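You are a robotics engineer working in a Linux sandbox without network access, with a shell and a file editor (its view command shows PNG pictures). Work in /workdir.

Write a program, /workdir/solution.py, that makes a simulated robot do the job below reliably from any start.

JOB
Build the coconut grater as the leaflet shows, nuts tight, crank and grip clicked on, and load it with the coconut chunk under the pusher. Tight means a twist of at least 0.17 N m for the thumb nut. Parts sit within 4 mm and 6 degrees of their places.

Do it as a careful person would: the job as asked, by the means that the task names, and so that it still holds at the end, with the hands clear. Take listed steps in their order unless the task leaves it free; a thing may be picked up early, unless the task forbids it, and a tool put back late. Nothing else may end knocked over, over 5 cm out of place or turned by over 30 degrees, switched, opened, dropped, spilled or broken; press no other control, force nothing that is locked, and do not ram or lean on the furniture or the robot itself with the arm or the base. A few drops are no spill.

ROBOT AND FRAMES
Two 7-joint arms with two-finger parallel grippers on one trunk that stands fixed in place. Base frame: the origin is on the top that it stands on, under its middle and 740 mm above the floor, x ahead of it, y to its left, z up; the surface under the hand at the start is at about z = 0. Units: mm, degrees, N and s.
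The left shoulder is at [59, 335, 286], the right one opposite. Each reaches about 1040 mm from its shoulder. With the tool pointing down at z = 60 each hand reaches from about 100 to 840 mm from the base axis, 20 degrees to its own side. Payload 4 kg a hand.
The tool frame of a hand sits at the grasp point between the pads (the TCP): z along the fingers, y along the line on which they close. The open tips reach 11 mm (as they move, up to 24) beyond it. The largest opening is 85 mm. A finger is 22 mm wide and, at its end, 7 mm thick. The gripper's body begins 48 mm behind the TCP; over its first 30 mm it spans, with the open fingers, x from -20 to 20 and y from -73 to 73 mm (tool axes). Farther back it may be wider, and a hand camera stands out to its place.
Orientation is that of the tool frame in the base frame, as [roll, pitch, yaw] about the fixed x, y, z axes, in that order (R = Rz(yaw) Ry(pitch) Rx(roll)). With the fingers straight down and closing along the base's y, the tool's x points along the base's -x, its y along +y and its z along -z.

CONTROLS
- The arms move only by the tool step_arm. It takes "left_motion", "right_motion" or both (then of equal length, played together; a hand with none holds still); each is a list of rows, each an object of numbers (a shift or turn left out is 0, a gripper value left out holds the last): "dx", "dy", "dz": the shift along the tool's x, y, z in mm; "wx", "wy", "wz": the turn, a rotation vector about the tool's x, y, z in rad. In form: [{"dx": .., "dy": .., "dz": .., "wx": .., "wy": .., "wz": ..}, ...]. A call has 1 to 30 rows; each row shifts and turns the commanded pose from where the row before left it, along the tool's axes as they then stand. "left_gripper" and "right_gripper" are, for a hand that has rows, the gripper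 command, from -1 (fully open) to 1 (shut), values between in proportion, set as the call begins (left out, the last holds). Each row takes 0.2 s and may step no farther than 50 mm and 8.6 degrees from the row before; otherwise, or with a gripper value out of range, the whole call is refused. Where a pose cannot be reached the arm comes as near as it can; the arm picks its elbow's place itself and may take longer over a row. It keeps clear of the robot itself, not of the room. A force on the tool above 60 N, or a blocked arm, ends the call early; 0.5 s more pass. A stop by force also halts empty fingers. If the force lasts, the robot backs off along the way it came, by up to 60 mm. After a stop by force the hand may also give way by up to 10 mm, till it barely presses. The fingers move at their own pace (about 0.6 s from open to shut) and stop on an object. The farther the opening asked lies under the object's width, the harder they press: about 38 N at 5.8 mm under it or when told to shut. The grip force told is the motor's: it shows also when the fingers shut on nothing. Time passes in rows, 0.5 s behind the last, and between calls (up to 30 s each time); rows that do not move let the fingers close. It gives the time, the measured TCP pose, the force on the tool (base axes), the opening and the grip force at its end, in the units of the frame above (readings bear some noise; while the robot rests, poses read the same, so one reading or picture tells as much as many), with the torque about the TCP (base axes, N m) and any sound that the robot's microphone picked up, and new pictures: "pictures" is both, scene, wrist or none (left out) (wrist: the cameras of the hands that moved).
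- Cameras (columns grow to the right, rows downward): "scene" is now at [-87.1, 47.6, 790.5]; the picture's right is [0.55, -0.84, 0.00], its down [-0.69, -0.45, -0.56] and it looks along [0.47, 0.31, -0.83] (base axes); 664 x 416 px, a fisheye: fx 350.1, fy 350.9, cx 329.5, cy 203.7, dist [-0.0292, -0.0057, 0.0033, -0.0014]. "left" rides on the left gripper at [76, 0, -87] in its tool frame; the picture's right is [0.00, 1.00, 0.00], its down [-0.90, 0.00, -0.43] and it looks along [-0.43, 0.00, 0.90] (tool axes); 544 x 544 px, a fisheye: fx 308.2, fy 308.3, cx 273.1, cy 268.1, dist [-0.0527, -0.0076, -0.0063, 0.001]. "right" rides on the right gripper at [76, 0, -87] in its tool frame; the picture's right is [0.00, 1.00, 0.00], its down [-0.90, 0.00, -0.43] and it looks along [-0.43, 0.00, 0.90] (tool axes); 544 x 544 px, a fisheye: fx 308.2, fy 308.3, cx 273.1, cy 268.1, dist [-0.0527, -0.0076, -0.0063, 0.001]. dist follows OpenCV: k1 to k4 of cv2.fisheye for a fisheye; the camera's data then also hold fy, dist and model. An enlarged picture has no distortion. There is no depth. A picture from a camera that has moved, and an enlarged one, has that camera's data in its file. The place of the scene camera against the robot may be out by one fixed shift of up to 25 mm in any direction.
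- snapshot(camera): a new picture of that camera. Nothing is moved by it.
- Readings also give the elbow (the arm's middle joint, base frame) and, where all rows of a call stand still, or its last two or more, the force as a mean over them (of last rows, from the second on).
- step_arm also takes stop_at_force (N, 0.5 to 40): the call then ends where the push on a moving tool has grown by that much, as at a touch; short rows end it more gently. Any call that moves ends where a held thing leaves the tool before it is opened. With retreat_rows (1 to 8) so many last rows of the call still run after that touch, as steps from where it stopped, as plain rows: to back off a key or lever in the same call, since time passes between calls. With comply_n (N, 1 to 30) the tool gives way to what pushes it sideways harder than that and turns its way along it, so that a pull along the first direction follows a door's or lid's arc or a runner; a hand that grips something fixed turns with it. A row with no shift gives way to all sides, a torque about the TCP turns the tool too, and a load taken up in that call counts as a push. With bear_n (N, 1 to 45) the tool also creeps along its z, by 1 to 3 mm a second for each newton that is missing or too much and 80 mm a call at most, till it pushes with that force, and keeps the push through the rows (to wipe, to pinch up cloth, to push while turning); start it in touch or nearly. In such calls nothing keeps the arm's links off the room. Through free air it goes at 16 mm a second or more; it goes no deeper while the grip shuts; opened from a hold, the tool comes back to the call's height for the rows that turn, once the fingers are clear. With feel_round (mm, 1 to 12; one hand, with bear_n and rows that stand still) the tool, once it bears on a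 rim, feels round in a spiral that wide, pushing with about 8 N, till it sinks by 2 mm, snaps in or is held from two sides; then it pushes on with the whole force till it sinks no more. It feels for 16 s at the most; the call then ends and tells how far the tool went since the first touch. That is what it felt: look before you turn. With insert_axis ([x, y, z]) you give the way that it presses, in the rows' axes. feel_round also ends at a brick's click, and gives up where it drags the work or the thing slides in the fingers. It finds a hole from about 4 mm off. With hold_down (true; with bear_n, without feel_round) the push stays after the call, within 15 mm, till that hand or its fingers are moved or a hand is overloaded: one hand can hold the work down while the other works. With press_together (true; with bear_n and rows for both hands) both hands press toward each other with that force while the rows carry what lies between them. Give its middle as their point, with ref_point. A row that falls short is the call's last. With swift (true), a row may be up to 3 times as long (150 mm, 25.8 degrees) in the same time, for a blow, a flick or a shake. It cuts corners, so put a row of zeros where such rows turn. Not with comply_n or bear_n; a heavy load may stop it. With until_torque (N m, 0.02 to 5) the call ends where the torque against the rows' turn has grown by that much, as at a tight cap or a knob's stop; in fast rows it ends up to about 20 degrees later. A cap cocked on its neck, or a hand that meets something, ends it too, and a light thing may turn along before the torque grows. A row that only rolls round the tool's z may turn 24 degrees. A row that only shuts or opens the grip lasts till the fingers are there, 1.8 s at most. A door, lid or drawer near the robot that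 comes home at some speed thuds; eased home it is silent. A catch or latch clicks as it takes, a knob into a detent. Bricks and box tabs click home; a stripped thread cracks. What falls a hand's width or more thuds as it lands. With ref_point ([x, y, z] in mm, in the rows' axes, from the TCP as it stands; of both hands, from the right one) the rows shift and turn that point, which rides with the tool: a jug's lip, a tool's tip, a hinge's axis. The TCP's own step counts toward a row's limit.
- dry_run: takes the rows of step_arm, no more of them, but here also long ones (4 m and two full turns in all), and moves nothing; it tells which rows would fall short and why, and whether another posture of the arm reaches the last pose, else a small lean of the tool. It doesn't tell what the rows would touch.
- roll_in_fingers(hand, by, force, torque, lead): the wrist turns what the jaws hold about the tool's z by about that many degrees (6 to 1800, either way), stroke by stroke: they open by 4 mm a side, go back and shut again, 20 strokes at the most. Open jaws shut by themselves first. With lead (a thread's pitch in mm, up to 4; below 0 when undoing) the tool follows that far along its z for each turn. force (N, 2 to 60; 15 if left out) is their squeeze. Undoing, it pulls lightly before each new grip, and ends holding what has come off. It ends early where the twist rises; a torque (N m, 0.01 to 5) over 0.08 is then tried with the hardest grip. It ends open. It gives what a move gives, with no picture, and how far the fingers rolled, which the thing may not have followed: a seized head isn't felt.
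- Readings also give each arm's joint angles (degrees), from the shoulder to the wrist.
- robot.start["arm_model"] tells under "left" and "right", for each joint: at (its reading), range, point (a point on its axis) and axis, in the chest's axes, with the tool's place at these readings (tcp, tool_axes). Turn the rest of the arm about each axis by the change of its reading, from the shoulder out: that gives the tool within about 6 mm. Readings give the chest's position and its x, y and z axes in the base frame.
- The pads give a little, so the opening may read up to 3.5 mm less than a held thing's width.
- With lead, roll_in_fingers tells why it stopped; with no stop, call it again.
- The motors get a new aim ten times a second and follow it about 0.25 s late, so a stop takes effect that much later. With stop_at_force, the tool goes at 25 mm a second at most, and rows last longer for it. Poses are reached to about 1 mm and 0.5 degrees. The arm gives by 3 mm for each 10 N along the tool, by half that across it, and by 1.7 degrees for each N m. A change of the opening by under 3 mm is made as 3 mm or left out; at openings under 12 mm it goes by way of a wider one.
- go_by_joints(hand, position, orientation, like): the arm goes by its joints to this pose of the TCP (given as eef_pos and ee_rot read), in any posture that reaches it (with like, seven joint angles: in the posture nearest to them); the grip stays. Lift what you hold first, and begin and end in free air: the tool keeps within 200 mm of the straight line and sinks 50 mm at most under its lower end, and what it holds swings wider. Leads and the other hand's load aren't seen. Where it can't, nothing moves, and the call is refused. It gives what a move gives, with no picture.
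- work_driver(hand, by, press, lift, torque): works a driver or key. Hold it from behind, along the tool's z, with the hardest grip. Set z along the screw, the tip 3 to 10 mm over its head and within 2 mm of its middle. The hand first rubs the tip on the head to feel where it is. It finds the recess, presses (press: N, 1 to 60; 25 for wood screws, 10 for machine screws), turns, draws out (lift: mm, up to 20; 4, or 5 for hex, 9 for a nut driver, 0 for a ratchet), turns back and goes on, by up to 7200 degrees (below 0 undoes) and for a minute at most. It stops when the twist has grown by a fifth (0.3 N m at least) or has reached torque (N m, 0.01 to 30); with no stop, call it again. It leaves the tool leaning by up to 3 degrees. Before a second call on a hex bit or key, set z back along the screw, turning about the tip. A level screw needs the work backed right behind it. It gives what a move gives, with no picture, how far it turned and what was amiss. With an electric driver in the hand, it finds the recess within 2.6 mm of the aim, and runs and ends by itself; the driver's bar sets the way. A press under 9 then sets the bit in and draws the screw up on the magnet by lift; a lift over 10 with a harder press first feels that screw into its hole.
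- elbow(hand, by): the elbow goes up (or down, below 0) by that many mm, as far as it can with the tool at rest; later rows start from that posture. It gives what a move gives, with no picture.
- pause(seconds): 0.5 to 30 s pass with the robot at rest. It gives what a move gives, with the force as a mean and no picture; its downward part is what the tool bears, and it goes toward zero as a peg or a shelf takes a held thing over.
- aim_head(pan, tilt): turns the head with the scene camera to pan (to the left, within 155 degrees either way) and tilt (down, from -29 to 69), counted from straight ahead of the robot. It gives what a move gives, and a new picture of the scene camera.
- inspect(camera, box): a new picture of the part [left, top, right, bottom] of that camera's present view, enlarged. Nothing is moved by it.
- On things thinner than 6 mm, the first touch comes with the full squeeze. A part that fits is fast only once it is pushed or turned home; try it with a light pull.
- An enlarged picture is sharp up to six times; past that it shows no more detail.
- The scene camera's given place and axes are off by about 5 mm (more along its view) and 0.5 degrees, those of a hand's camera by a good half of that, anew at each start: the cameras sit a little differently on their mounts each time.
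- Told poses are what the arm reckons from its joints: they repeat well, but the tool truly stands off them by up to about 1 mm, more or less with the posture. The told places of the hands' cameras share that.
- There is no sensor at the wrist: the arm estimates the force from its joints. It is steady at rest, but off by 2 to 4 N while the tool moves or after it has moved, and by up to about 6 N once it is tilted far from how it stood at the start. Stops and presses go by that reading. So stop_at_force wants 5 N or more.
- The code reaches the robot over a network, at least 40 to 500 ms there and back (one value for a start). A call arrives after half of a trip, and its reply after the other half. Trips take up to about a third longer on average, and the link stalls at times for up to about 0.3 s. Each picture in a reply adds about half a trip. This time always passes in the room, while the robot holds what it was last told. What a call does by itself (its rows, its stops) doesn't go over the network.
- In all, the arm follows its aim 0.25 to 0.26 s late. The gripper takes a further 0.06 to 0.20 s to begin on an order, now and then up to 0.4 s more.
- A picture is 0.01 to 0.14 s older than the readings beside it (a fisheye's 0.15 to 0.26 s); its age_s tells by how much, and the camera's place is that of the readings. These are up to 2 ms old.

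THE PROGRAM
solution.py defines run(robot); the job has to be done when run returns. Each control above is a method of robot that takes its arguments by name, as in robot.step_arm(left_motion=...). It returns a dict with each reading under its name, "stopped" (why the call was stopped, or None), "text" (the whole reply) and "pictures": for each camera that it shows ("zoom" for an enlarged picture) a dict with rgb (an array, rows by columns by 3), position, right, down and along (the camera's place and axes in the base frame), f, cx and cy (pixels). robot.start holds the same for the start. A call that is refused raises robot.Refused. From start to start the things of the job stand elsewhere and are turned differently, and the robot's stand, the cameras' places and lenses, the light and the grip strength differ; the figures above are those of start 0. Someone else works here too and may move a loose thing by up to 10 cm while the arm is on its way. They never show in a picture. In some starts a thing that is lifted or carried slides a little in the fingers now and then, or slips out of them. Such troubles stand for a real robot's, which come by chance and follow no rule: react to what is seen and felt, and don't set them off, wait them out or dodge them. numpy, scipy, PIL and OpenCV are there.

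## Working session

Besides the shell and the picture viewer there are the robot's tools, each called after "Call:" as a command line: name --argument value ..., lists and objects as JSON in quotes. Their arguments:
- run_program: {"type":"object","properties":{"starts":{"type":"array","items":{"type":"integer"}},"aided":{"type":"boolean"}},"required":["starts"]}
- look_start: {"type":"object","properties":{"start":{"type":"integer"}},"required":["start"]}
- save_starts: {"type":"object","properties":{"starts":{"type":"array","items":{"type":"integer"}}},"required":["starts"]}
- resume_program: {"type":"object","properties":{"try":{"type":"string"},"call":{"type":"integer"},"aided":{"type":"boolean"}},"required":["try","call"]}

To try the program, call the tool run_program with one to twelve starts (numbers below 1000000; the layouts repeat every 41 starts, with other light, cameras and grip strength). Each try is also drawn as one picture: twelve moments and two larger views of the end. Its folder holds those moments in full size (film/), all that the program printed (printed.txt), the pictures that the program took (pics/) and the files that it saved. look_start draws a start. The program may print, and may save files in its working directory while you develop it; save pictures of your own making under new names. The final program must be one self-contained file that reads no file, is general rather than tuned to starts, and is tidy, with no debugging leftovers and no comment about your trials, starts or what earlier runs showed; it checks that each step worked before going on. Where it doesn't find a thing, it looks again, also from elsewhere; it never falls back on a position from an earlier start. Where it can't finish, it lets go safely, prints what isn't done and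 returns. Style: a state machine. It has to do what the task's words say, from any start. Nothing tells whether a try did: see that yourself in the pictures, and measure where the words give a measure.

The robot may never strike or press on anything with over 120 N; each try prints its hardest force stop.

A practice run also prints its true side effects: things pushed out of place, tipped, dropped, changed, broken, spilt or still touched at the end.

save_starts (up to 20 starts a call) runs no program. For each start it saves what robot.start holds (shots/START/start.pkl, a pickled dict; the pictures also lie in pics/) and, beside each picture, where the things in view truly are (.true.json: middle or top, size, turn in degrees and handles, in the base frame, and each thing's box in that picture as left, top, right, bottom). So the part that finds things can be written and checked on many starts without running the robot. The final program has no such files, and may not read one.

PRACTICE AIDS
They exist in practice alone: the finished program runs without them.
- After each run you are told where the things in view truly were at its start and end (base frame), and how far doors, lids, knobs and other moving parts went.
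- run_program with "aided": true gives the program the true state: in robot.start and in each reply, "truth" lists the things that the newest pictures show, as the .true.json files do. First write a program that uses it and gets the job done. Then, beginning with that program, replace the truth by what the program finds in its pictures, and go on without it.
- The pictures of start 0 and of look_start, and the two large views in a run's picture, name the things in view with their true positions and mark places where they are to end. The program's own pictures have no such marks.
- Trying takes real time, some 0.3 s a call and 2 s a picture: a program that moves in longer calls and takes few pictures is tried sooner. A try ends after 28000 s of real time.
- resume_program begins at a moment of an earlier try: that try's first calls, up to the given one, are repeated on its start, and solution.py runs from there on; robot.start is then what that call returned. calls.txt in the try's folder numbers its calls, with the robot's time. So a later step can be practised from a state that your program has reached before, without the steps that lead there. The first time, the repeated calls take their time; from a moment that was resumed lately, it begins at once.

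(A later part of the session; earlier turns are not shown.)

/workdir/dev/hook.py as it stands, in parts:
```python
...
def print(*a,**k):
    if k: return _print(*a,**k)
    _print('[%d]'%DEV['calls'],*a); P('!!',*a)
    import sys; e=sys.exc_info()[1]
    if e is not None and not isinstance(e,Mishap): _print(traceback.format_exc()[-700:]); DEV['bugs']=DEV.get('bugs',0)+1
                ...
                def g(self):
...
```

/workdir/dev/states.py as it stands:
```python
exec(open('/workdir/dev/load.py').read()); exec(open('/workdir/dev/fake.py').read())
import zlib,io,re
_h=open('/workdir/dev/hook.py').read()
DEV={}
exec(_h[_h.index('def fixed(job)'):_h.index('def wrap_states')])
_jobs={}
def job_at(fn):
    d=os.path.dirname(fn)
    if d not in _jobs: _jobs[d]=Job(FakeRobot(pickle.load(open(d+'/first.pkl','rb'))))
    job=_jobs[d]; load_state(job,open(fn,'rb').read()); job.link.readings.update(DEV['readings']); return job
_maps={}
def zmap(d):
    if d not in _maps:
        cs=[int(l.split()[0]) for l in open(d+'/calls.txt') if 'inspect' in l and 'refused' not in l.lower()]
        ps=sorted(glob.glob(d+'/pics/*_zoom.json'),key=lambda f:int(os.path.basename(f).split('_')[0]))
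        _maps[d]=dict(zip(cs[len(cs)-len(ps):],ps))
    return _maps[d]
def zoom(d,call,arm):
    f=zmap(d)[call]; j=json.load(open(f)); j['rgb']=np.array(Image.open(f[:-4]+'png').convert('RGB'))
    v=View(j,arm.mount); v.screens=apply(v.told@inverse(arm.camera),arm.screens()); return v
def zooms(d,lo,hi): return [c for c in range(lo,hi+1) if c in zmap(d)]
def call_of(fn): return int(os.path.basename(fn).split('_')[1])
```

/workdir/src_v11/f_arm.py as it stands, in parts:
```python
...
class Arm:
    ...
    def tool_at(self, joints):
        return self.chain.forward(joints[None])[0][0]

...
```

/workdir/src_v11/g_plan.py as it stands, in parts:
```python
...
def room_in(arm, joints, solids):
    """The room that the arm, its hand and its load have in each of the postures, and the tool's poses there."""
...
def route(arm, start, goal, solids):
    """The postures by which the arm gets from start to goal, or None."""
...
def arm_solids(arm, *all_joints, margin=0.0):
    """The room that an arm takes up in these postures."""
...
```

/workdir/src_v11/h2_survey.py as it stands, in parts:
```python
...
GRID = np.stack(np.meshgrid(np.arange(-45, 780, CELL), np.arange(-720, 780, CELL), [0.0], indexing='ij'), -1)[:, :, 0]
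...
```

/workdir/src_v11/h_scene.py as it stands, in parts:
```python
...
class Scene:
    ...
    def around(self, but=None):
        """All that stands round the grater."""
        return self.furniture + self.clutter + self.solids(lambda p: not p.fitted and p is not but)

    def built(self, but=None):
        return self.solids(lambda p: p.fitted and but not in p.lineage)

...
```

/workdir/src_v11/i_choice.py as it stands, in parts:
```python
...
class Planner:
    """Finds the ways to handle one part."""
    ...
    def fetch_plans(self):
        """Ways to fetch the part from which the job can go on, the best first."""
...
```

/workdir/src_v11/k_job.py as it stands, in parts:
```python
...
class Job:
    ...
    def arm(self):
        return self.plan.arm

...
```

```bash
cd /workdir && cat src/h2_survey.py; sed -n 111,150p src/c_parts.py
```

```text
# ----------------------------------------------------------------------------
# Reading the table from wide pictures: its edges, and what stands on it.
# ----------------------------------------------------------------------------

CELL = 3.0
PLATE = 16.0
GRID = np.stack(np.meshgrid(np.arange(-45, 780, CELL), np.arange(-720, 780, CELL), [0.0], indexing='ij'), -1)[:, :, 0]


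def disc(radius):
    return cv2.getStructuringElement(cv2.MORPH_ELLIPSE, (2 * round(radius) + 1,) * 2)


def shadow(view, bodies):
    """The pixels that convex bodies, each given by its corners, cover."""
    mask = np.zeros(view.rgb.shape[:2], np.uint8)
    for corners in bodies:
        cv2.fillConvexPoly(mask, cv2.convexHull(np.clip(view.project(corners), -2000, 2000).round().astype(np.int32)), 1)
    return mask


class Overview:
    """A wide picture, sorted into wood, sharp edges, other colours, and what cannot be seen."""

    def __init__(self, view, robot):
        self.view = view
        robot = [body for body in robot if ((body - view.eye) @ view.pose[:3, 2] > 20).all()]
        blind = cv2.dilate(shadow(view, view.screens), disc(9)) | cv2.dilate(shadow(view, robot), disc(3))
        columns, rows = np.meshgrid(*(np.arange(n) for n in view.size))
        self.seen = (blind == 0) & (np.hypot(columns - view.centre[0], rows - view.centre[1]) < 0.85 * view.focal[0])
        tone = view.smooth(0.9)
        light, red, yellow = tone.transpose(2, 0, 1)
        brownish = self.seen & (red > 12) & (yellow > 22)
        wood = np.median(tone[brownish if brownish.any() else self.seen], 0)
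        self.wooden = self.seen & (yellow > 0.68 * wood[2]) & (np.abs(red - wood[1]) < 25) & (light > wood[0] - 75)
        self.foreign = self.seen & ((yellow < 0.32 * wood[2]) | (red < wood[1] - 35))
        gx, gy = (cv2.Sobel(tone, cv2.CV_32F, *order, scale=0.25) for order in ((1, 0), (0, 1)))
        slope = np.sqrt((gx ** 2 + gy ** 2).sum(2)) * self.seen
        self.edginess = slope / max(np.median(slope[self.wooden]), 2.2)

    def at(self, image, points):
        """The image's values where these points appear, and zero beyond its border."""
        pixels = self.view.project(points).round().astype(int)
        u, v = np.moveaxis(np.clip(pixels, 0, self.view.size - 1), -1, 0)
        return image[v, u] * self.view.shows(pixels)

    def things(self, area, known=()):
        """Numbers the patches of the grid at which the picture shows something other than the known bodies."""
        unknown = cv2.dilate(shadow(self.view, known), disc(4)) == 0
        edginess = self.at(self.edginess * unknown, GRID) * area
        mask = (edginess > 2.9) | (self.at(self.foreign & unknown, GRID) & area)
        mask = binary_fill_holes(cv2.morphologyEx(mask.astype(np.uint8), cv2.MORPH_CLOSE, disc(2)))
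        count, labels = cv2.connectedComponents(cv2.morphologyEx(mask.astype(np.uint8), cv2.MORPH_OPEN, disc(1)))
        return labels * (np.bincount(labels[edginess > 4], minlength=count) >= 7)[labels]

    def blobs(self, area, known):
        """The table points of each unknown thing, the largest first."""
        labels = self.things(area, known)
        return sorted((GRID[labels == k] for k in np.unique(labels) if k), key=len, reverse=True)


def table_edges(overviews):
    """The ys from the table's right edge to its left, and for each the x at which the leaflets stand."""
    xs, ys = GRID[:, 0, 0], GRID[0, :, 1]
    seen, wooden = (np.array([o.at(getattr(o, layer), GRID) for o in overviews]) for layer in ('seen', 'wooden'))
    top = cv2.morphologyEx(wooden.any(0).astype(np.uint8), cv2.MORPH_OPEN, disc(2))
    _, labels, stats, _ = cv2.connectedComponentsWithStats(top)
    top = labels == 1 + stats[1:, cv2.CC_STAT_AREA].argmax()
    agreed = top & (wooden == seen).all(0)
    columns = np.flatnonzero(agreed[xs < 540].sum(0) > 20)
    columns = np.arange(columns[0], columns[-1] + 1)
    fronts = median_filter((top * xs[:, None]).max(0)[columns], 71, mode='reflect')
    return ys[columns], np.minimum(fronts, np.median(fronts) + 30)


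def heights(overviews, area):
    """For every third grid point, how high something may stand there and yet hide no bare wood in any picture."""
    levels = np.arange(4, 200, 12)
    points = GRID[::3, ::3, None] + levels[:, None] * Z
    bare, covered = np.zeros((2, *points.shape[:3]), int)
    for overview in overviews:
        eye = overview.view.eye
        things = cv2.dilate((overview.things(area) > 0).astype(np.uint8), disc(1)) > 0
        beyond = eye + (points - eye) * eye[2] / (eye[2] - points[..., 2:])
        i, j = np.moveaxis(np.clip(np.round((beyond - GRID[0, 0])[..., :2] / CELL), 0, np.subtract(area.shape, 1)), -1, 0).astype(int)
        bare += (overview.at(overview.wooden, GRID) & ~things)[i, j]
        covered += things[i, j]
    solid = 4 * bare <= covered
    return np.cumprod(solid, 2).sum(2) * 12.0 * (covered[..., 0] >= 2)


def boxes_round(height):
    """A few boxes that hold all that a map of heights shows."""
    cells = GRID[::3, ::3]
    found = []
    for floor, ceiling in ((0, 40), (40, 90), (90, np.inf)):
        count, labels = cv2.connectedComponents(binary_opening(height > floor, np.ones((2, 2))).astype(np.uint8), connectivity=4)
        for k in range(1, count):
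            points = cells[labels == k]
            top = min(np.percentile(height[labels == k], 90) + 4, ceiling)
            found.append(box(points.min(0) + (-8, -8, floor), points.max(0) + (8, 8, top)))
    return found


# ----------------------------------------------------------------------------
# Telling which part an enlarged picture shows, and how it lies.
# ----------------------------------------------------------------------------

@dataclass(eq=False)
class Sighting:
    """A part as seen; a merit of one is as good a match as can be expected.

    share: how much of the blob it accounts for. rivals: poses on other sides that match nearly as well.
    """
    kind: Kind
    pose: np.ndarray
    merit: float = 0.0
    share: float = 0.0
    rivals: list = field(default_factory=list)

    @property
    def middle(self):
        return apply(self.pose, self.kind.shape.middle)

    def clashes(self, other):
        """Tells whether the two would stand in one another."""
        balls = cover(self.kind.solids, self.pose)
        return Solids().add(other.pose, other.kind.solids).clearance(balls[None, :, :3], 0.4 * balls[:, 3])[0] < 0


def looks(view, colour, points):
    """Tells which of the points may have that colour."""
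    light, red, yellow = view.sample(view.project(points), 0.9).T
    light = light - np.median(view.smooth(0.9)[::8, ::8, 0])
    pale = (red > -8) & (red < 24) & (yellow < 28) & (light > -45)
    return {'green': red < -8, 'white': pale, 'steel': pale,
            'brass': ((yellow > 45) & (light > -70)) | (pale & (light > 25)),
            'wood': (red > 12) & (red < 48) & (yellow > 26) & (yellow < 60) & (light > -60),
            'brown': (red > 25) & (yellow < 50)}[colour]


def merit_of(view, kind, T, score):
    """Joins the match of a part's edges with that of its colours."""
    points = kind.shape.skin(apply(inverse(T), view.eye))
    points = points[view.shows(view.project(apply(T, points))) & unhidden(apply(T, points), view.eye, view.screens)]
    if len(points) < 40:
        return 0.0
    right = np.zeros(len(points), bool)
    for colour, start in kind.paints:
        right = np.where(points[:, 2] >= start, looks(view, colour, apply(T, points)), right)
    return score / kind.par * min(right.mean() / (0.25 if colour == 'steel' else 0.45), 1)


def on_table(kind, T, slack, turn_slack):
    """The spread for locate of a part that lies on the table."""
    return slack, slack, 0.5, 0, 0, 0 if kind.turned and abs(T[2, 2]) > 0.99 else turn_slack


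def plate_blobs(view, base, known):
    """The points of the base's plate at which a picture shows something that is neither green nor one of the known bodies."""
    points = apply(base, np.stack(np.meshgrid(np.arange(-90, 91, CELL), np.arange(-54, 55, CELL), [PLATE]), -1)[:, :, 0])
    hidden = cv2.dilate(shadow(view, known) | shadow(view, view.screens), disc(3 * view.scale(base[:3, 3])))
    u, v = np.moveaxis(np.clip(view.project(points).round().astype(int), 0, view.size - 1), -1, 0)
    odd = view.shows(view.project(points)) & (hidden[v, u] == 0) & ~looks(view, 'green', points.reshape(-1, 3)).reshape(u.shape)
    count, labels = cv2.connectedComponents(binary_opening(odd, np.ones((2, 2))).astype(np.uint8))
    return [points[labels == k] for k in range(1, count) if (labels == k).sum() >= 12]


def placements(view, kind, rest, blob):
    """The best few poses of a kind of part, resting that way, to account for a blob."""
    shape, floor = kind.shape, blob[0, 2]
    pitch = 2 * CELL if shape.radius > 60 else CELL
    around = np.concatenate([blob, *(blob + 9 * level(a) for a in range(0, 360, 60))])
    cells = np.unique(np.round(around / pitch), axis=0) * pitch
    spots = view.eye + (cells - view.eye) * (1 - apply(rest, shape.middle)[2] / (view.eye[2] - floor))
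    spots[:, 2] = floor
    spots = np.roll(spots[np.linalg.norm(spots - spots.mean(0), axis=1).argsort()], len(spots) // 2, 0)
    lever = np.linalg.norm(apply(rest, shape.corners)[:, :2], axis=1).max()
    period = 360 / len(kind.symmetries) if abs(rest[2, 2]) > 0.99 else 360
    count = 1 if kind.turned and period < 360 else math.ceil(math.radians(period) * lever / (1.3 * pitch))
    best, chosen = [], []
    for yaw in np.arange(count) * period / count:
        poses = np.tile(turn(Z, yaw) @ rest, (len(spots), 1, 1))
        poses[:, :3, 3] += spots
        merit = scan(view, shape, poses, 0.6 * pitch, 110)
        best.append((merit.max(), poses[merit.argmax()]))
    best.sort(key=lambda entry: -entry[0])
    for merit, T in best:
        if len(chosen) < 3 and merit > 0.85 * best[0][0] and all(gap(T, other)[1] > 25 for other in chosen):
            chosen.append(T)
    return chosen, 0.7 * pitch, math.degrees(0.7 * pitch / lever)


def recognise(view, blob, wanted):
    """The sighting that best accounts for a blob, from pairs of a kind and a way to rest."""
    blob = blob[view.shows(view.project(blob))]
    sightings = []
    for kind, rest in wanted if len(blob) else ():
        corners = apply(rest, kind.shape.corners)[:, :2]
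        coloured = sum(looks(view, colour, blob).sum() for colour, _ in kind.paints) * CELL ** 2
        if coloured < 0.1 * ConvexHull(corners).volume or np.ptp(blob, axis=0).max() < 0.4 * np.ptp(corners, axis=0).max():
            continue
        poses, slack, turn_slack = placements(view, kind, rest, blob)
        tried = []
        for T in poses:
            T, score = locate([view], kind.shape, T, on_table(kind, T, slack, turn_slack), seeds=2)
            covered = cv2.dilate(shadow(view, [apply(T, kind.shape.corners)]), disc(6 * view.scale(T[:3, 3])))
            share = covered[tuple(view.project(blob).astype(int).T[::-1])].mean()
            tried.append(Sighting(kind, T, merit_of(view, kind, T, score) * min(0.6 + 1.3 * share, 1), share))
        sightings += sorted(tried, key=lambda s: s.merit)[-1:]
    best = max(sightings, key=lambda s: s.merit + 0.1 * s.share + 0.001 * s.kind.shape.radius, default=None)
    if best:
        best.rivals = [s.pose for s in sightings if s is not best and s.kind is best.kind and s.merit > best.merit - 0.2]
    return best


def preference(view, kind, A, B):
    """How strongly the picture speaks for pose A and against pose B, by the edges and the paint that only one would show."""
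    shape = kind.shape
    matches = [match_edges(view, shape, T, 0.8, 900) for T in (A, B)]
    pixels = [view.project(apply(T, m.points)) for T, m in zip((A, B), matches)]
    apart = np.linalg.norm(pixels[0][:, None] - pixels[1], axis=2) / matches[0].scale
    votes = [((m.weights - 0.45) * (apart.min(1 - k) > 1.6)).sum() for k, m in enumerate(matches)]
    for k, (T, other) in enumerate(((A, B), (B, A)) if kind.paints[0][0] == 'green' else ()):
        points = apply(T, shape.skin(apply(inverse(T), view.eye), 3000))
        points = points[view.shows(view.project(points)) & unhidden(points, view.eye, view.screens)]
        shared = cv2.dilate(shadow(view, apply(other, shape.triangles)), disc(1.2 * matches[0].scale))
        u, v = view.project(points).round().astype(int).T
        votes[k] += ((looks(view, 'green', points) - 0.5) * (shared[v, u] == 0)).sum()
    return votes[0] - votes[1]


             for inner, edge, outer in zip(half_circle(25.7, z, side), notch, half_circle(32, z, side))]
    return loft([[(25, 29, z)] * 6, *rings, [(25, -29, z)] * 6])


def tube(inner, outer, bottom, top, sides):
    return lathe([(inner, bottom), (outer, bottom), (outer, top), (inner, top), (inner, bottom)], sides)


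def box(low, high):
    return np.add(high, low) / 2, np.subtract(high, low) / 2, 0.0


def rod(radius, bottom, top, x=0.0, y=0.0):
    return np.array([x, y, (bottom + top) / 2]), np.array([radius, radius, (top - bottom) / 2]), radius


def resting(shape, down):
    """The pose, centred on the origin, in which a shape lies on the table with about that side down."""
    planes = ConvexHull(shape.corners).equations
    plane = planes[(planes[:, :3] @ unit(down)).argmax()]
    T = shift(0, 0, -plane[3]) @ swing(plane[:3], -Z)
    return moved(T, -apply(T, shape.middle) * (1, 1, 0))


@dataclass(eq=False)
class Kind:
    """A kind of part: its looks, its solids, how it may be held and how it lies on the table.

    paints: (colour, from which z on). downs: the sides that it can lie on, the usual ones first.
    par: the share of its edges that a good picture shows. twin: a turn that looks the same
    from above, and the directions from which it does not. tip: a ball round a slender end that leads the way.
    """
    label: str
    paints: list
    par: float
    shape: Shape
    solids: list
    symmetries: list
    grasps: list
    downs: list
```

```bash
cd /workdir && cat > /tmp/a.py <<'EOF'
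exec(open('/workdir/dev/states.py').read())
np.set_printoptions(precision=1,suppress=True,linewidth=200)
job=job_at('runs/049_start18/state_0629_CHOOSE.pkl'); sc=job.scene; g=sc.grip
print(g.middle); 
for e in sc.clutter.entries: print([np.round(x).tolist() if np.ndim(x)<2 else np.round(x[:3,3]).tolist() for x in e])
h=sc.heights; xs=GRID[::3,0,0]; ys=GRID[0,::3,1]
i=(xs>300)&(xs<480); j=(ys>-290)&(ys<-120)
print('   ',' '.join('%4d'%y for y in ys[j]))
for x,row in zip(xs[i],h[i][:,j]): print('%3d'%x,' '.join('%4d'%v for v in row))
job=job_at('runs/049_start26/state_0230_CHOOSE.pkl'); sc=job.scene; d=sc.due
plans=Planner(sc,d,job.arms).fetch_plans()
for p in plans[:8]:
    other=job.body.other(p.arm); solids=sc.around()+sc.built()+arm_solids(other,other.joints)
    print(p.arm.side,'%.1f'%p.price,np.degrees(p.first).round(),p.arm.tool_at(p.first)[:3,3],p.arm.tool_at(p.first)[:3,2].round(2),room_in(p.arm,p.first[None],solids)[0],route(p.arm,p.arm.rest,p.first,solids) is not None)
print(np.degrees(job.arms[1].rest))
EOF
OMP_NUM_THREADS=1 python3 /tmp/a.py; sed -n 1,152p src/e_room.py
```

```text
[ 353.2 -158.4   11.4]
[[261.0, -207.0, 20.0], [62.0, 62.0, 20.0], 0.0]
[[270.0, -356.0, 20.0], [26.0, 22.0, 20.0], 0.0]
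[[382.0, -410.0, 20.0], [58.0, 22.0, 20.0], 0.0]
[[400.0, -288.0, 20.0], [76.0, 80.0, 20.0], 0.0]
[[450.0, -171.0, 20.0], [26.0, 26.0, 20.0], 0.0]
[[261.0, -207.0, 65.0], [53.0, 53.0, 25.0], 0.0]
[[270.0, -351.0, 58.0], [17.0, 17.0, 18.0], 0.0]
[[396.0, -288.0, 65.0], [71.0, 80.0, 25.0], 0.0]
[[410.0, -400.0, 52.0], [22.0, 12.0, 12.0], 0.0]
[[450.0, -171.0, 58.0], [17.0, 17.0, 18.0], 0.0]
[[266.0, -202.0, 113.0], [30.0, 40.0, 23.0], 0.0]
[[400.0, -288.0, 135.0], [66.0, 71.0, 45.0], 0.0]
    -288 -279 -270 -261 -252 -243 -234 -225 -216 -207 -198 -189 -180 -171 -162 -153 -144 -135 -126
306    0    0    0   24   36   48   60   48   60   60   60   60   60   60   48    0    0    0    0
315    0    0    0    0    0    0    0   24   24   24   24   12   12   24    0    0    0    0    0
324    0    0    0    0    0    0    0    0    0    0    0    0    0    0    0    0    0    0    0
333    0   48    0   48    0  156   84    0    0    0    0    0    0    0    0    0    0    0    0
342   84   84   84   84  204  144  108   60    0    0    0    0    0    0    0    0    0    0    0
351  120  120  120  120  168  144  108   72    0    0    0    0    0    0    0    0    0    0    0
360  144  156  156  168  168  156  108   96    0    0    0    0    0    0    0    0    0    0    0
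369  180  180  204  192  180  168  108  108    0    0    0    0    0    0    0    0    0    0    0
378  180  192  192  192  180  156  144   96   60    0    0    0    0    0    0    0    0    0    0
387  168  180  192  180  180  156  132   96   60    0    0   12    0    0    0    0    0    0    0
396  168  180  180  168  168  156  132  168    0    0    0    0   12   12    0    0    0    0    0
405  168  144  156  156  168  168  132   96    0    0    0    0    0    0    0    0    0    0    0
414  144  144  144  156  156  156  132  108    0    0    0    0    0    0    0    0    0    0    0
423  132  144  144  144  144  144  132   96    0    0    0    0    0    0    0    0    0    0    0
432  132  132  132  132  120  120  120   96    0    0    0    0   24   36   36    0    0    0    0
441  120  120  120  120  108  108  108   96   48    0    0   36   60   72   60   36    0    0    0
450  108  108  108   96   96   96   96   36   36    0    0   36   60   72   60   24    0    0    0
459   96   96   72   72   72   72   24   24   12    0    0   24   48   60   48    0    0    0    0
468   24   36   36   36    0   12    0    0    0    0    0    0   24   36    0    0    0    0    0
477    0    0    0    0    0    0    0    0    0    0    0    0    0    0    0    0    0    0    0
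right 15.1 [138.  41.  -0. 114.   1.  72.  21.] [ -74.9 -202.5  106.3] [ 0.6 -0.5 -0.7] [51.] False
right 15.1 [138.  41.  -0. 114.   1.  72.  21.] [ -74.9 -202.5  106.3] [ 0.6 -0.5 -0.7] [51.] False
right 15.1 [135.  41. -20. 115.  12.  72. -11.] [ -84.6 -222.   109.1] [ 0.6 -0.3 -0.7] [51.1] False
right 15.1 [135.  41. -20. 115.  12.  72. -11.] [ -84.6 -222.   109.1] [ 0.6 -0.3 -0.7] [51.1] False
right 15.4 [146.  43. -20. 115.  15.  73. -31.] [ -94.4 -241.5  106.3] [ 0.7 -0.1 -0.7] [50.6] False
right 15.4 [146.  43. -20. 115.  15.  73. -31.] [ -94.4 -241.5  106.3] [ 0.7 -0.1 -0.7] [50.6] False
right 15.5 [124.  44. -20. 113.  10.  73.   8.] [ -74.9 -202.5  106.3] [ 0.6 -0.5 -0.7] [33.6] False
right 15.5 [124.  44. -20. 113.  10.  73.   8.] [ -74.9 -202.5  106.3] [ 0.6 -0.5 -0.7] [33.6] False
[  0. -15.  -0.  68.  -0.  92.  -0.]
# ----------------------------------------------------------------------------
# The arms' kinematics, and the room that they must keep clear of.
# ----------------------------------------------------------------------------

class Chain:
    """One arm's joints. Angles are in radians here; everything works on whole batches."""

    SWIVELS = np.radians([0, 20, -20, 45, -45, 75, -75, 110, -110])
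    LINKS = [(1, 3, t, 58) for t in (0.45, 0.7)] + [(1, 3, 1.0, 66)] + \
            [(3, 5, t, 57) for t in (0.25, 0.5, 0.75)] + [(3, 5, 1.0, 62)] + [(5, 6, t, 52) for t in (0.35, 0.7)]

    def __init__(self, start, side):
        model, chest = start['arm_model'][side], np.array(start['chest position'])
        self.limits = np.radians(model['range'])
        self.points, self.axes = np.array(model['point']) + chest, unit(model['axis'])
        self.tool = pose(np.array(model['tcp']) + chest, Rotation.from_matrix(np.array(model['tool_axes']).T).as_matrix())
        tools, points, axes = self.forward(-np.radians([model['at']]))
        self.tool, self.points, self.axes = tools[0], points[0], axes[0]
        self.signs = np.sign(self.axes[np.arange(7), [2, 1, 2, 1, 2, 1, 2]])
        self.radii = np.array([link[3] for link in self.LINKS], float)

    def forward(self, joints):
        """Tool poses, and a point and the direction of each joint's axis."""
        count = len(joints)
        rotation, offset = np.tile(np.eye(3), (count, 1, 1)), np.zeros((count, 3))
        points, axes = np.zeros((count, 7, 3)), np.zeros((count, 7, 3))
        for k in range(7):
            points[:, k], axes[:, k] = rotation @ self.points[k] + offset, rotation @ self.axes[k]
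            cross = np.cross(np.eye(3), self.axes[k])
            angle = joints[:, k, None, None]
            rotation = rotation @ (np.eye(3) + np.sin(angle) * cross + (1 - np.cos(angle)) * (cross @ cross))
            offset = points[:, k] - rotation @ self.points[k]
        tools = np.tile(np.eye(4), (count, 1, 1))
        tools[:, :3, :3], tools[:, :3, 3] = rotation @ self.tool[:3, :3], rotation @ self.tool[:3, 3] + offset
        return tools, points, axes

    def seeds(self, targets):
        """Rough postures for each target: every swivel of the elbow, with the wrist bent either way."""
        heights = self.points[:, 2]
        upper, fore, hand = heights[3] - heights[1], heights[5] - heights[3], self.tool[2, 3] - heights[5]
        index, swivel = (a.ravel() for a in np.meshgrid(np.arange(len(targets)), self.SWIVELS))
        wrist = targets[index, :3, 3] - hand * targets[index, :3, 2] - self.points[1]
        bend = np.arccos(np.clip(((wrist ** 2).sum(1) - upper ** 2 - fore ** 2) / (2 * upper * fore), -1, 1))
        vx, vy, vz = fore * np.sin(bend) * np.cos(swivel), fore * np.sin(bend) * np.sin(swivel), upper + fore * np.cos(bend)
        lean = np.arccos(np.clip(wrist[:, 2] / np.hypot(vx, vz), -1, 1)) - np.arctan2(vx, vz)
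        pan = np.arctan2(wrist[:, 1], wrist[:, 0]) - np.arctan2(vy, vx * np.cos(lean) + vz * np.sin(lean))
        forearm = (Rotation.from_euler('ZYZ', np.stack([pan, lean, swivel], 1))
                   * Rotation.from_rotvec(bend[:, None] * Y)).as_matrix()
        rest = forearm.transpose(0, 2, 1) @ targets[index, :3, :3] @ self.tool[:3, :3].T
        a, b, c = np.arctan2(rest[:, 1, 2], rest[:, 0, 2]), np.arccos(np.clip(rest[:, 2, 2], -1, 1)), np.arctan2(rest[:, 2, 1], -rest[:, 2, 0])
        joints = np.concatenate([np.stack([pan, lean, swivel, bend, a, b, c], 1),
                                 np.stack([pan, lean, swivel, bend, a + np.pi, -b, c + np.pi], 1)])
        joints = (joints * self.signs + np.pi) % (2 * np.pi) - np.pi
        usable = self.margin(joints) > 0
        return np.tile(index, 2)[usable], joints[usable]

    def track(self, joints, targets, rounds=4):
        """Moves postures to their targets with the least joint motion; tells which arrive."""
        for _ in range(rounds + 1):
            tools, points, axes = self.forward(joints)
            twist = Rotation.from_matrix(targets[:, :3, :3] @ tools[:, :3, :3].transpose(0, 2, 1)).as_rotvec()
            miss = np.concatenate([(targets[:, :3, 3] - tools[:, :3, 3]) / 300, twist], 1)
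            if np.abs(miss).max() < 0.002:
                break
            columns = np.concatenate([np.cross(axes, tools[:, None, :3, 3] - points) / 300, axes], 2)
            step = columns @ np.linalg.solve(columns.transpose(0, 2, 1) @ columns + 2e-3 * np.eye(6), miss[..., None])
            joints = joints + np.clip(step[..., 0], -0.4, 0.4)
        return joints, np.abs(miss).max(1) < 0.01, self.link_spheres(points)

    def link_spheres(self, points):
        return np.stack([points[:, a] + t * (points[:, b] - points[:, a]) for a, b, t, _ in self.LINKS], 1)

    def margin(self, joints):
        """Degrees left before the nearest joint limit."""
        return np.degrees(np.minimum(joints - self.limits[:, 0], self.limits[:, 1] - joints).min(-1))

    def strain(self, joints):
        """A price for postures near limits or with the wrist straight, and for a swivelled arm."""
        room = np.degrees(np.minimum(joints - self.limits[:, 0], self.limits[:, 1] - joints))
        angles = np.degrees(np.abs(joints))
        return ((np.maximum((30, 20, 30, 15, 30, 18, 30) - room, 0) / 8) ** 2).sum(-1) \
            + (np.maximum(25 - angles[..., 5], 0) / 10) ** 2 \
            + (np.maximum(-np.degrees(joints[..., 1]) * self.signs[1] - 20, 0) / 8) ** 2 \
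            + (angles[..., 2] / 70) ** 2 + (angles[..., 4] / 100) ** 2 + (angles[..., 0] / 120) ** 2


class Solids:
    """Boxes, rods and balls, for the distance of spheres from them."""

    def __init__(self, entries=(), balls=()):
        self.entries, self.balls = list(entries), list(balls)

    def add(self, T, solids):
        self.entries += [(T @ shift(*middle), half, radius) for middle, half, radius in solids]
        return self

    def __add__(self, other):
        return Solids(self.entries + other.entries, self.balls + other.balls)

    def hulls(self):
        """The corners of a convex body round each solid."""
        signs = np.array([(a, b, c) for a in (-1, 1) for b in (-1, 1) for c in (-1, 1)])
        prism = np.array([level(angle) + c * Z for angle in range(0, 360, 30) for c in (-1, 1)])
        return [apply(T, half * (prism if radius else signs)) for T, half, radius in self.entries] \
            + [ball[:3] + ball[3] * prism for ball in self.balls]

    def clearance(self, centres, radii, far=60.0):
        """For each batch of spheres (batches, spheres, 3), the least distance to any solid."""
        least = np.full(len(centres), float(far))
        if not len(centres):
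            return least
        centres = centres.astype(np.float32)
        low, high = centres.min(1) - radii.max() - far, centres.max(1) + radii.max() + far
        for T, half, radius in self.entries:
            extent = np.abs(T[:3, :3]) @ half
            near = np.flatnonzero(((high > T[:3, 3] - extent) & (low < T[:3, 3] + extent)).all(1))
            if not len(near):
                continue
            local = np.abs((centres[near] - T[:3, 3].astype(np.float32)) @ T[:3, :3].astype(np.float32))
            if radius:
                across = np.hypot(local[..., 0], local[..., 1]) - radius
            else:
                a, b = local[..., 0] - half[0], local[..., 1] - half[1]
                across = np.hypot(np.maximum(a, 0), np.maximum(b, 0)) + np.minimum(np.maximum(a, b), 0)
            along = local[..., 2] - half[2]
            distance = np.hypot(np.maximum(across, 0), np.maximum(along, 0)) + np.minimum(np.maximum(across, along), 0)
            least[near] = np.minimum(least[near], (distance - radii).min(1))
        for ball in self.balls:
            near = np.flatnonzero(((high > ball[:3] - ball[3]) & (low < ball[:3] + ball[3])).all(1))
            distance = np.linalg.norm(centres[near] - ball[:3].astype(np.float32), axis=2) - ball[3]
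            least[near] = np.minimum(least[near], (distance - radii).min(1))
        return least


def cover(solids, T):
    """Spheres that roughly cover a part's solids, in the frame in which the part has pose T."""
    balls = []
    for middle, half, round_radius in solids:
        radius = max(half.min(), 6.0)
        spans = [np.linspace(-r, r, math.ceil(r / radius) + 1) if r > 0.5 else [0] for r in half - radius]
        points = np.stack(np.meshgrid(*spans), -1).reshape(-1, 3).astype(float)
        if round_radius > radius:
            points[:, :2] /= np.maximum(np.linalg.norm(points[:, :2], axis=1, keepdims=True) / (round_radius - radius), 1)
        balls += [(*p, 1.15 * radius) for p in apply(T, points + middle)]
    return np.array(balls)


def crowding(clearance, wanted):
    """A price that rises as the clearance falls short of the one wanted, without bound at a touch."""
    return np.where(clearance > 0, 3 * np.maximum(1 - clearance / wanted, 0) ** 2, np.inf)
```

```bash
cd /workdir
cat dev/ed.py; cat dev/t51.py; sed -n 1,22p src/a_geom.py; sed -n 28,92p src/f_arm.py
```

```text
def sub(fn,old,new,count=1):
    s=open('/workdir/src/'+fn).read()
    assert s.count(old)>=1,(fn,old)
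    assert count!=1 or s.count(old)==1,(fn,old,s.count(old))
    open('/workdir/src/'+fn,'w').write(s.replace(old,new))
def method(fn,name,new):
    """replace a def (method or function) by new text"""
    import re
    s=open('/workdir/src/'+fn).read()
    ms=list(re.finditer(r'^( *)def %s\('%name,s,re.M)); assert len(ms)==1,(name,len(ms))
    m=ms[0]; ind=len(m.group(1)); lines=s[m.start():].split('\n'); n=1
    while n<len(lines) and (not lines[n].strip() or len(lines[n])-len(lines[n].lstrip())>ind): n+=1
    while not lines[n-1].strip(): n-=1
    open('/workdir/src/'+fn,'w').write(s[:m.start()]+new.strip('\n')+'\n'+'\n'.join(lines[n:]))
# recovery matrix: t51.py LAYOUT SEED SAMPLES part indices...
exec(open('/workdir/dev/load.py').read()); exec(open('/workdir/dev/fake.py').read()); exec(open('/workdir/dev/layouts.py').read())
def nm(p): return p.kind.label.split()[-1]
s,seed,N=map(int,sys.argv[1:4]); rng=np.random.default_rng(seed)
link=Link(FakeRobot(pickle.load(open(f'shots/{s}/start.pkl','rb')))); arms=[Arm(link,'left'),Arm(link,'right')]
sc0,_,_=layout(s)
for p in sc0.parts: p.lost=False
for a in arms: link.readings[a.side+'_joint angles']=np.degrees(a.rest)
def solve(sc,part):
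    out=[]
    def errands():
        yield sc.due
        yield from blockers(sc,sc.due,arms)
    for n in range(6):
        for p in errands():
            plans=Planner(sc,p,arms).fetch_plans()
            if plans: break
        else: return out+['!!(%.0f)'%Planner(sc,part,arms).fetch_price()]
        f=plans[0]; p.held=inverse(f.grasp.tool); link.readings[f.arm.side+'_joint angles']=np.degrees(f.last)
        c=Planner(sc,p,arms).carry_plans(f.arm,f.grasp); p.held=None; link.readings[f.arm.side+'_joint angles']=np.degrees(f.arm.rest)
        if not c: return out+['??']
        if c[0].spot is None: return out+['%s%.0f'%(f.arm.side[0],f.price)]
        p.pose=c[0].spot; p.moves+=1
        if max(r[2,:3]@p.pose[2,:3] for r in p.kind.rests)<0.999 and c[0].price>40: return out+['tumble %s fall %.0f'%((-p.pose[2,:3]).round(2),p.corners()[:,2].min())]
        out.append('[%s%s%.0f>%d]'%('' if p is part else nm(p)+' ',f.arm.side[0],f.price,np.argmax([r[2,:3]@p.pose[2,:3] for r in p.kind.rests])))
    return out+['!!long']
for i in map(int,sys.argv[4:]):
    for k,rest in list(enumerate(sc0.parts[i].kind.rests))[int(os.environ.get("R0",0)):]:
        res=[]; t=time.time()
        for n in range(N):
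            sc=sc0.ahead(sc0.parts[i]); part=sc.parts[i]; part.failures=[]
            while True:
                c=part.middle[:2]+rng.normal(0,50,2) if rng.random()<0.6 else sc.base.middle[:2]+rng.normal(0,100,2)
                if seed==0: c=np.array([rng.uniform(200,420),rng.uniform(-100,300)])
                T=shift(*c,0)@turn(Z,rng.uniform(0,360))@rest
                sp=cover(part.kind.solids,T)
                if c[0]>20 and (sc.around(part)+sc.built()).clearance(sp[None,:,:3],sp[:,3])[0]>(0 if seed else 20): break
            part.pose=T; r=solve(sc,part); res.append(''.join(r)+(' @%.0f,%.0f'%tuple(c) if r[-1][0] in '!?' else ''))
        print('%-7s%d'%(nm(part),k),' | '.join(res),'%.0fs'%(time.time()-t),flush=True)
import copy
import math
from dataclasses import dataclass, field, replace
from enum import Enum, auto
from functools import partial

import cv2
import numpy as np
from scipy.ndimage import binary_fill_holes, binary_opening, median_filter
from scipy.sparse.csgraph import dijkstra
from scipy.spatial import ConvexHull
from scipy.spatial.transform import Rotation

# ----------------------------------------------------------------------------
# Poses are 4 x 4 matrices; lengths are in mm, angles in degrees.
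# ----------------------------------------------------------------------------

X, Y, Z = np.eye(3)


def unit(v):
    v = np.asarray(v, float)
    count = math.ceil(max(distance / stride, angle / 4.5, 1e-3))
    weights = np.array([0.5] + [1.0] * (count - 1) + [0.35, 0.15])
    return between(A, B, np.cumsum(weights) / weights.sum())


def paced(A, B, stride):
    count = math.ceil(max(gap(A, B)[0] / stride, gap(A, B)[1] / 3, 1e-3))
    return between(A, B, np.arange(1, count + 1) / count)


class Arm:
    def __init__(self, link, side):
        self.link, self.side = link, side
        self.chain = Chain(link.readings, side)
        self.aim = self.tool
        self.lens = View(link.readings['pictures'][side])
        self.camera = inverse(self.tool) @ self.lens.told
        self.mount = np.eye(4)
        self.load = np.zeros((0, 4))
        self.way_out, self.shunned, self.balked = [], [], None
        self.rest = np.radians([0, -15, 0, 68, 0, 92, 0]) * self.chain.signs

    def reading(self, name):
        return np.array(self.link.readings[f'{self.side}_{name}'], float)

    @property
    def tool(self):
        return pose(self.reading('eef_pos'), Rotation.from_euler('xyz', self.reading('ee_rot'), degrees=True).as_matrix())

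    @property
    def joints(self):
        return np.radians(self.reading('joint angles'))

    @property
    def width(self):
        return float(np.clip(self.reading('grip_width'), 0, OPEN))

    @property
    def force(self):
        return self.reading('wrist_force')

    @property
    def resting(self):
        return bool(np.abs(self.joints - self.rest).max() < 0.2)

    def tool_at(self, joints):
        return self.chain.forward(joints[None])[0][0]

    def spheres(self):
        return np.concatenate([hand_spheres(self.width), self.load])

    def shuns(self, tools):
        """Tells which poses of the tool are like one that the robot has refused to go to."""
        like = np.zeros(tools.shape[:-2], bool)
        for T in self.shunned:
            like |= (np.linalg.norm((tools - T)[..., :3, 3], axis=-1) < 25) & ((tools * T)[..., :3, :3].sum((-1, -2)) > 2.93)
        return like

    def screens(self):
        """The triangles of the gripper, in its own frame."""
        return np.concatenate([linkage(self.width), Shape(pads(self.width)).triangles])

    def follow(self, poses, width=None, **options):
        """Goes through the poses, one a row. Tells why the arm was stopped, if it was."""
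        if width is not None:
```

```bash
cd /workdir && wc -l src/*.py && ls dev | head -100
```

```text
    95 src/a_geom.py
   154 src/b_shapes.py
   267 src/c_parts.py
   212 src/d_view.py
   152 src/e_room.py
   183 src/f_arm.py
   187 src/g_plan.py
   232 src/h2_survey.py
   218 src/h_scene.py
   364 src/i_choice.py
   168 src/j_body.py
   571 src/k_job.py
  2803 total
base.py
build.py
common.py
crankviews.pkl
dims.pkl
dims.py
dims2.pkl
e1.py
e10.py
e11.py
e12.py
e13.py
e14.py
e15.py
e16.py
e17.py
e2.py
e20.py
e21.py
e22.py
e23.py
e24.py
e25.py
e26.py
e3.py
e4.py
e5.py
e6.py
e7.py
e8.py
e9.py
ed.py
fake.py
fit2.py
fitdims.py
fitfinger.py
hook.py
k_job_old.txt
kin.py
layouts.py
lg.sh
load.py
load2.py
models.py
ortho.py
sheet.py
states.py
t1.py
t10.py
t11.py
t12.py
t13.py
t14.py
t15.py
t16.py
t17.py
t18.py
t19.py
t2.py
t20.py
t21.py
t22.py
t23.py
t24.py
t25.py
t26.py
t27.py
t28.py
t3.py
t30.py
t31.py
t32.py
t33.py
t34.py
t35.py
t36.py
t37.py
t38.py
t39.py
t4.py
t40.py
t41.py
t42.py
t43.py
t44.py
t45.py
t46.py
t47.py
t48.py
t5.py
t50.py
t51.py
t52.py
t53.py
t54.py
t55.py
t56.py
t6.py
t7.py
t8.py
```

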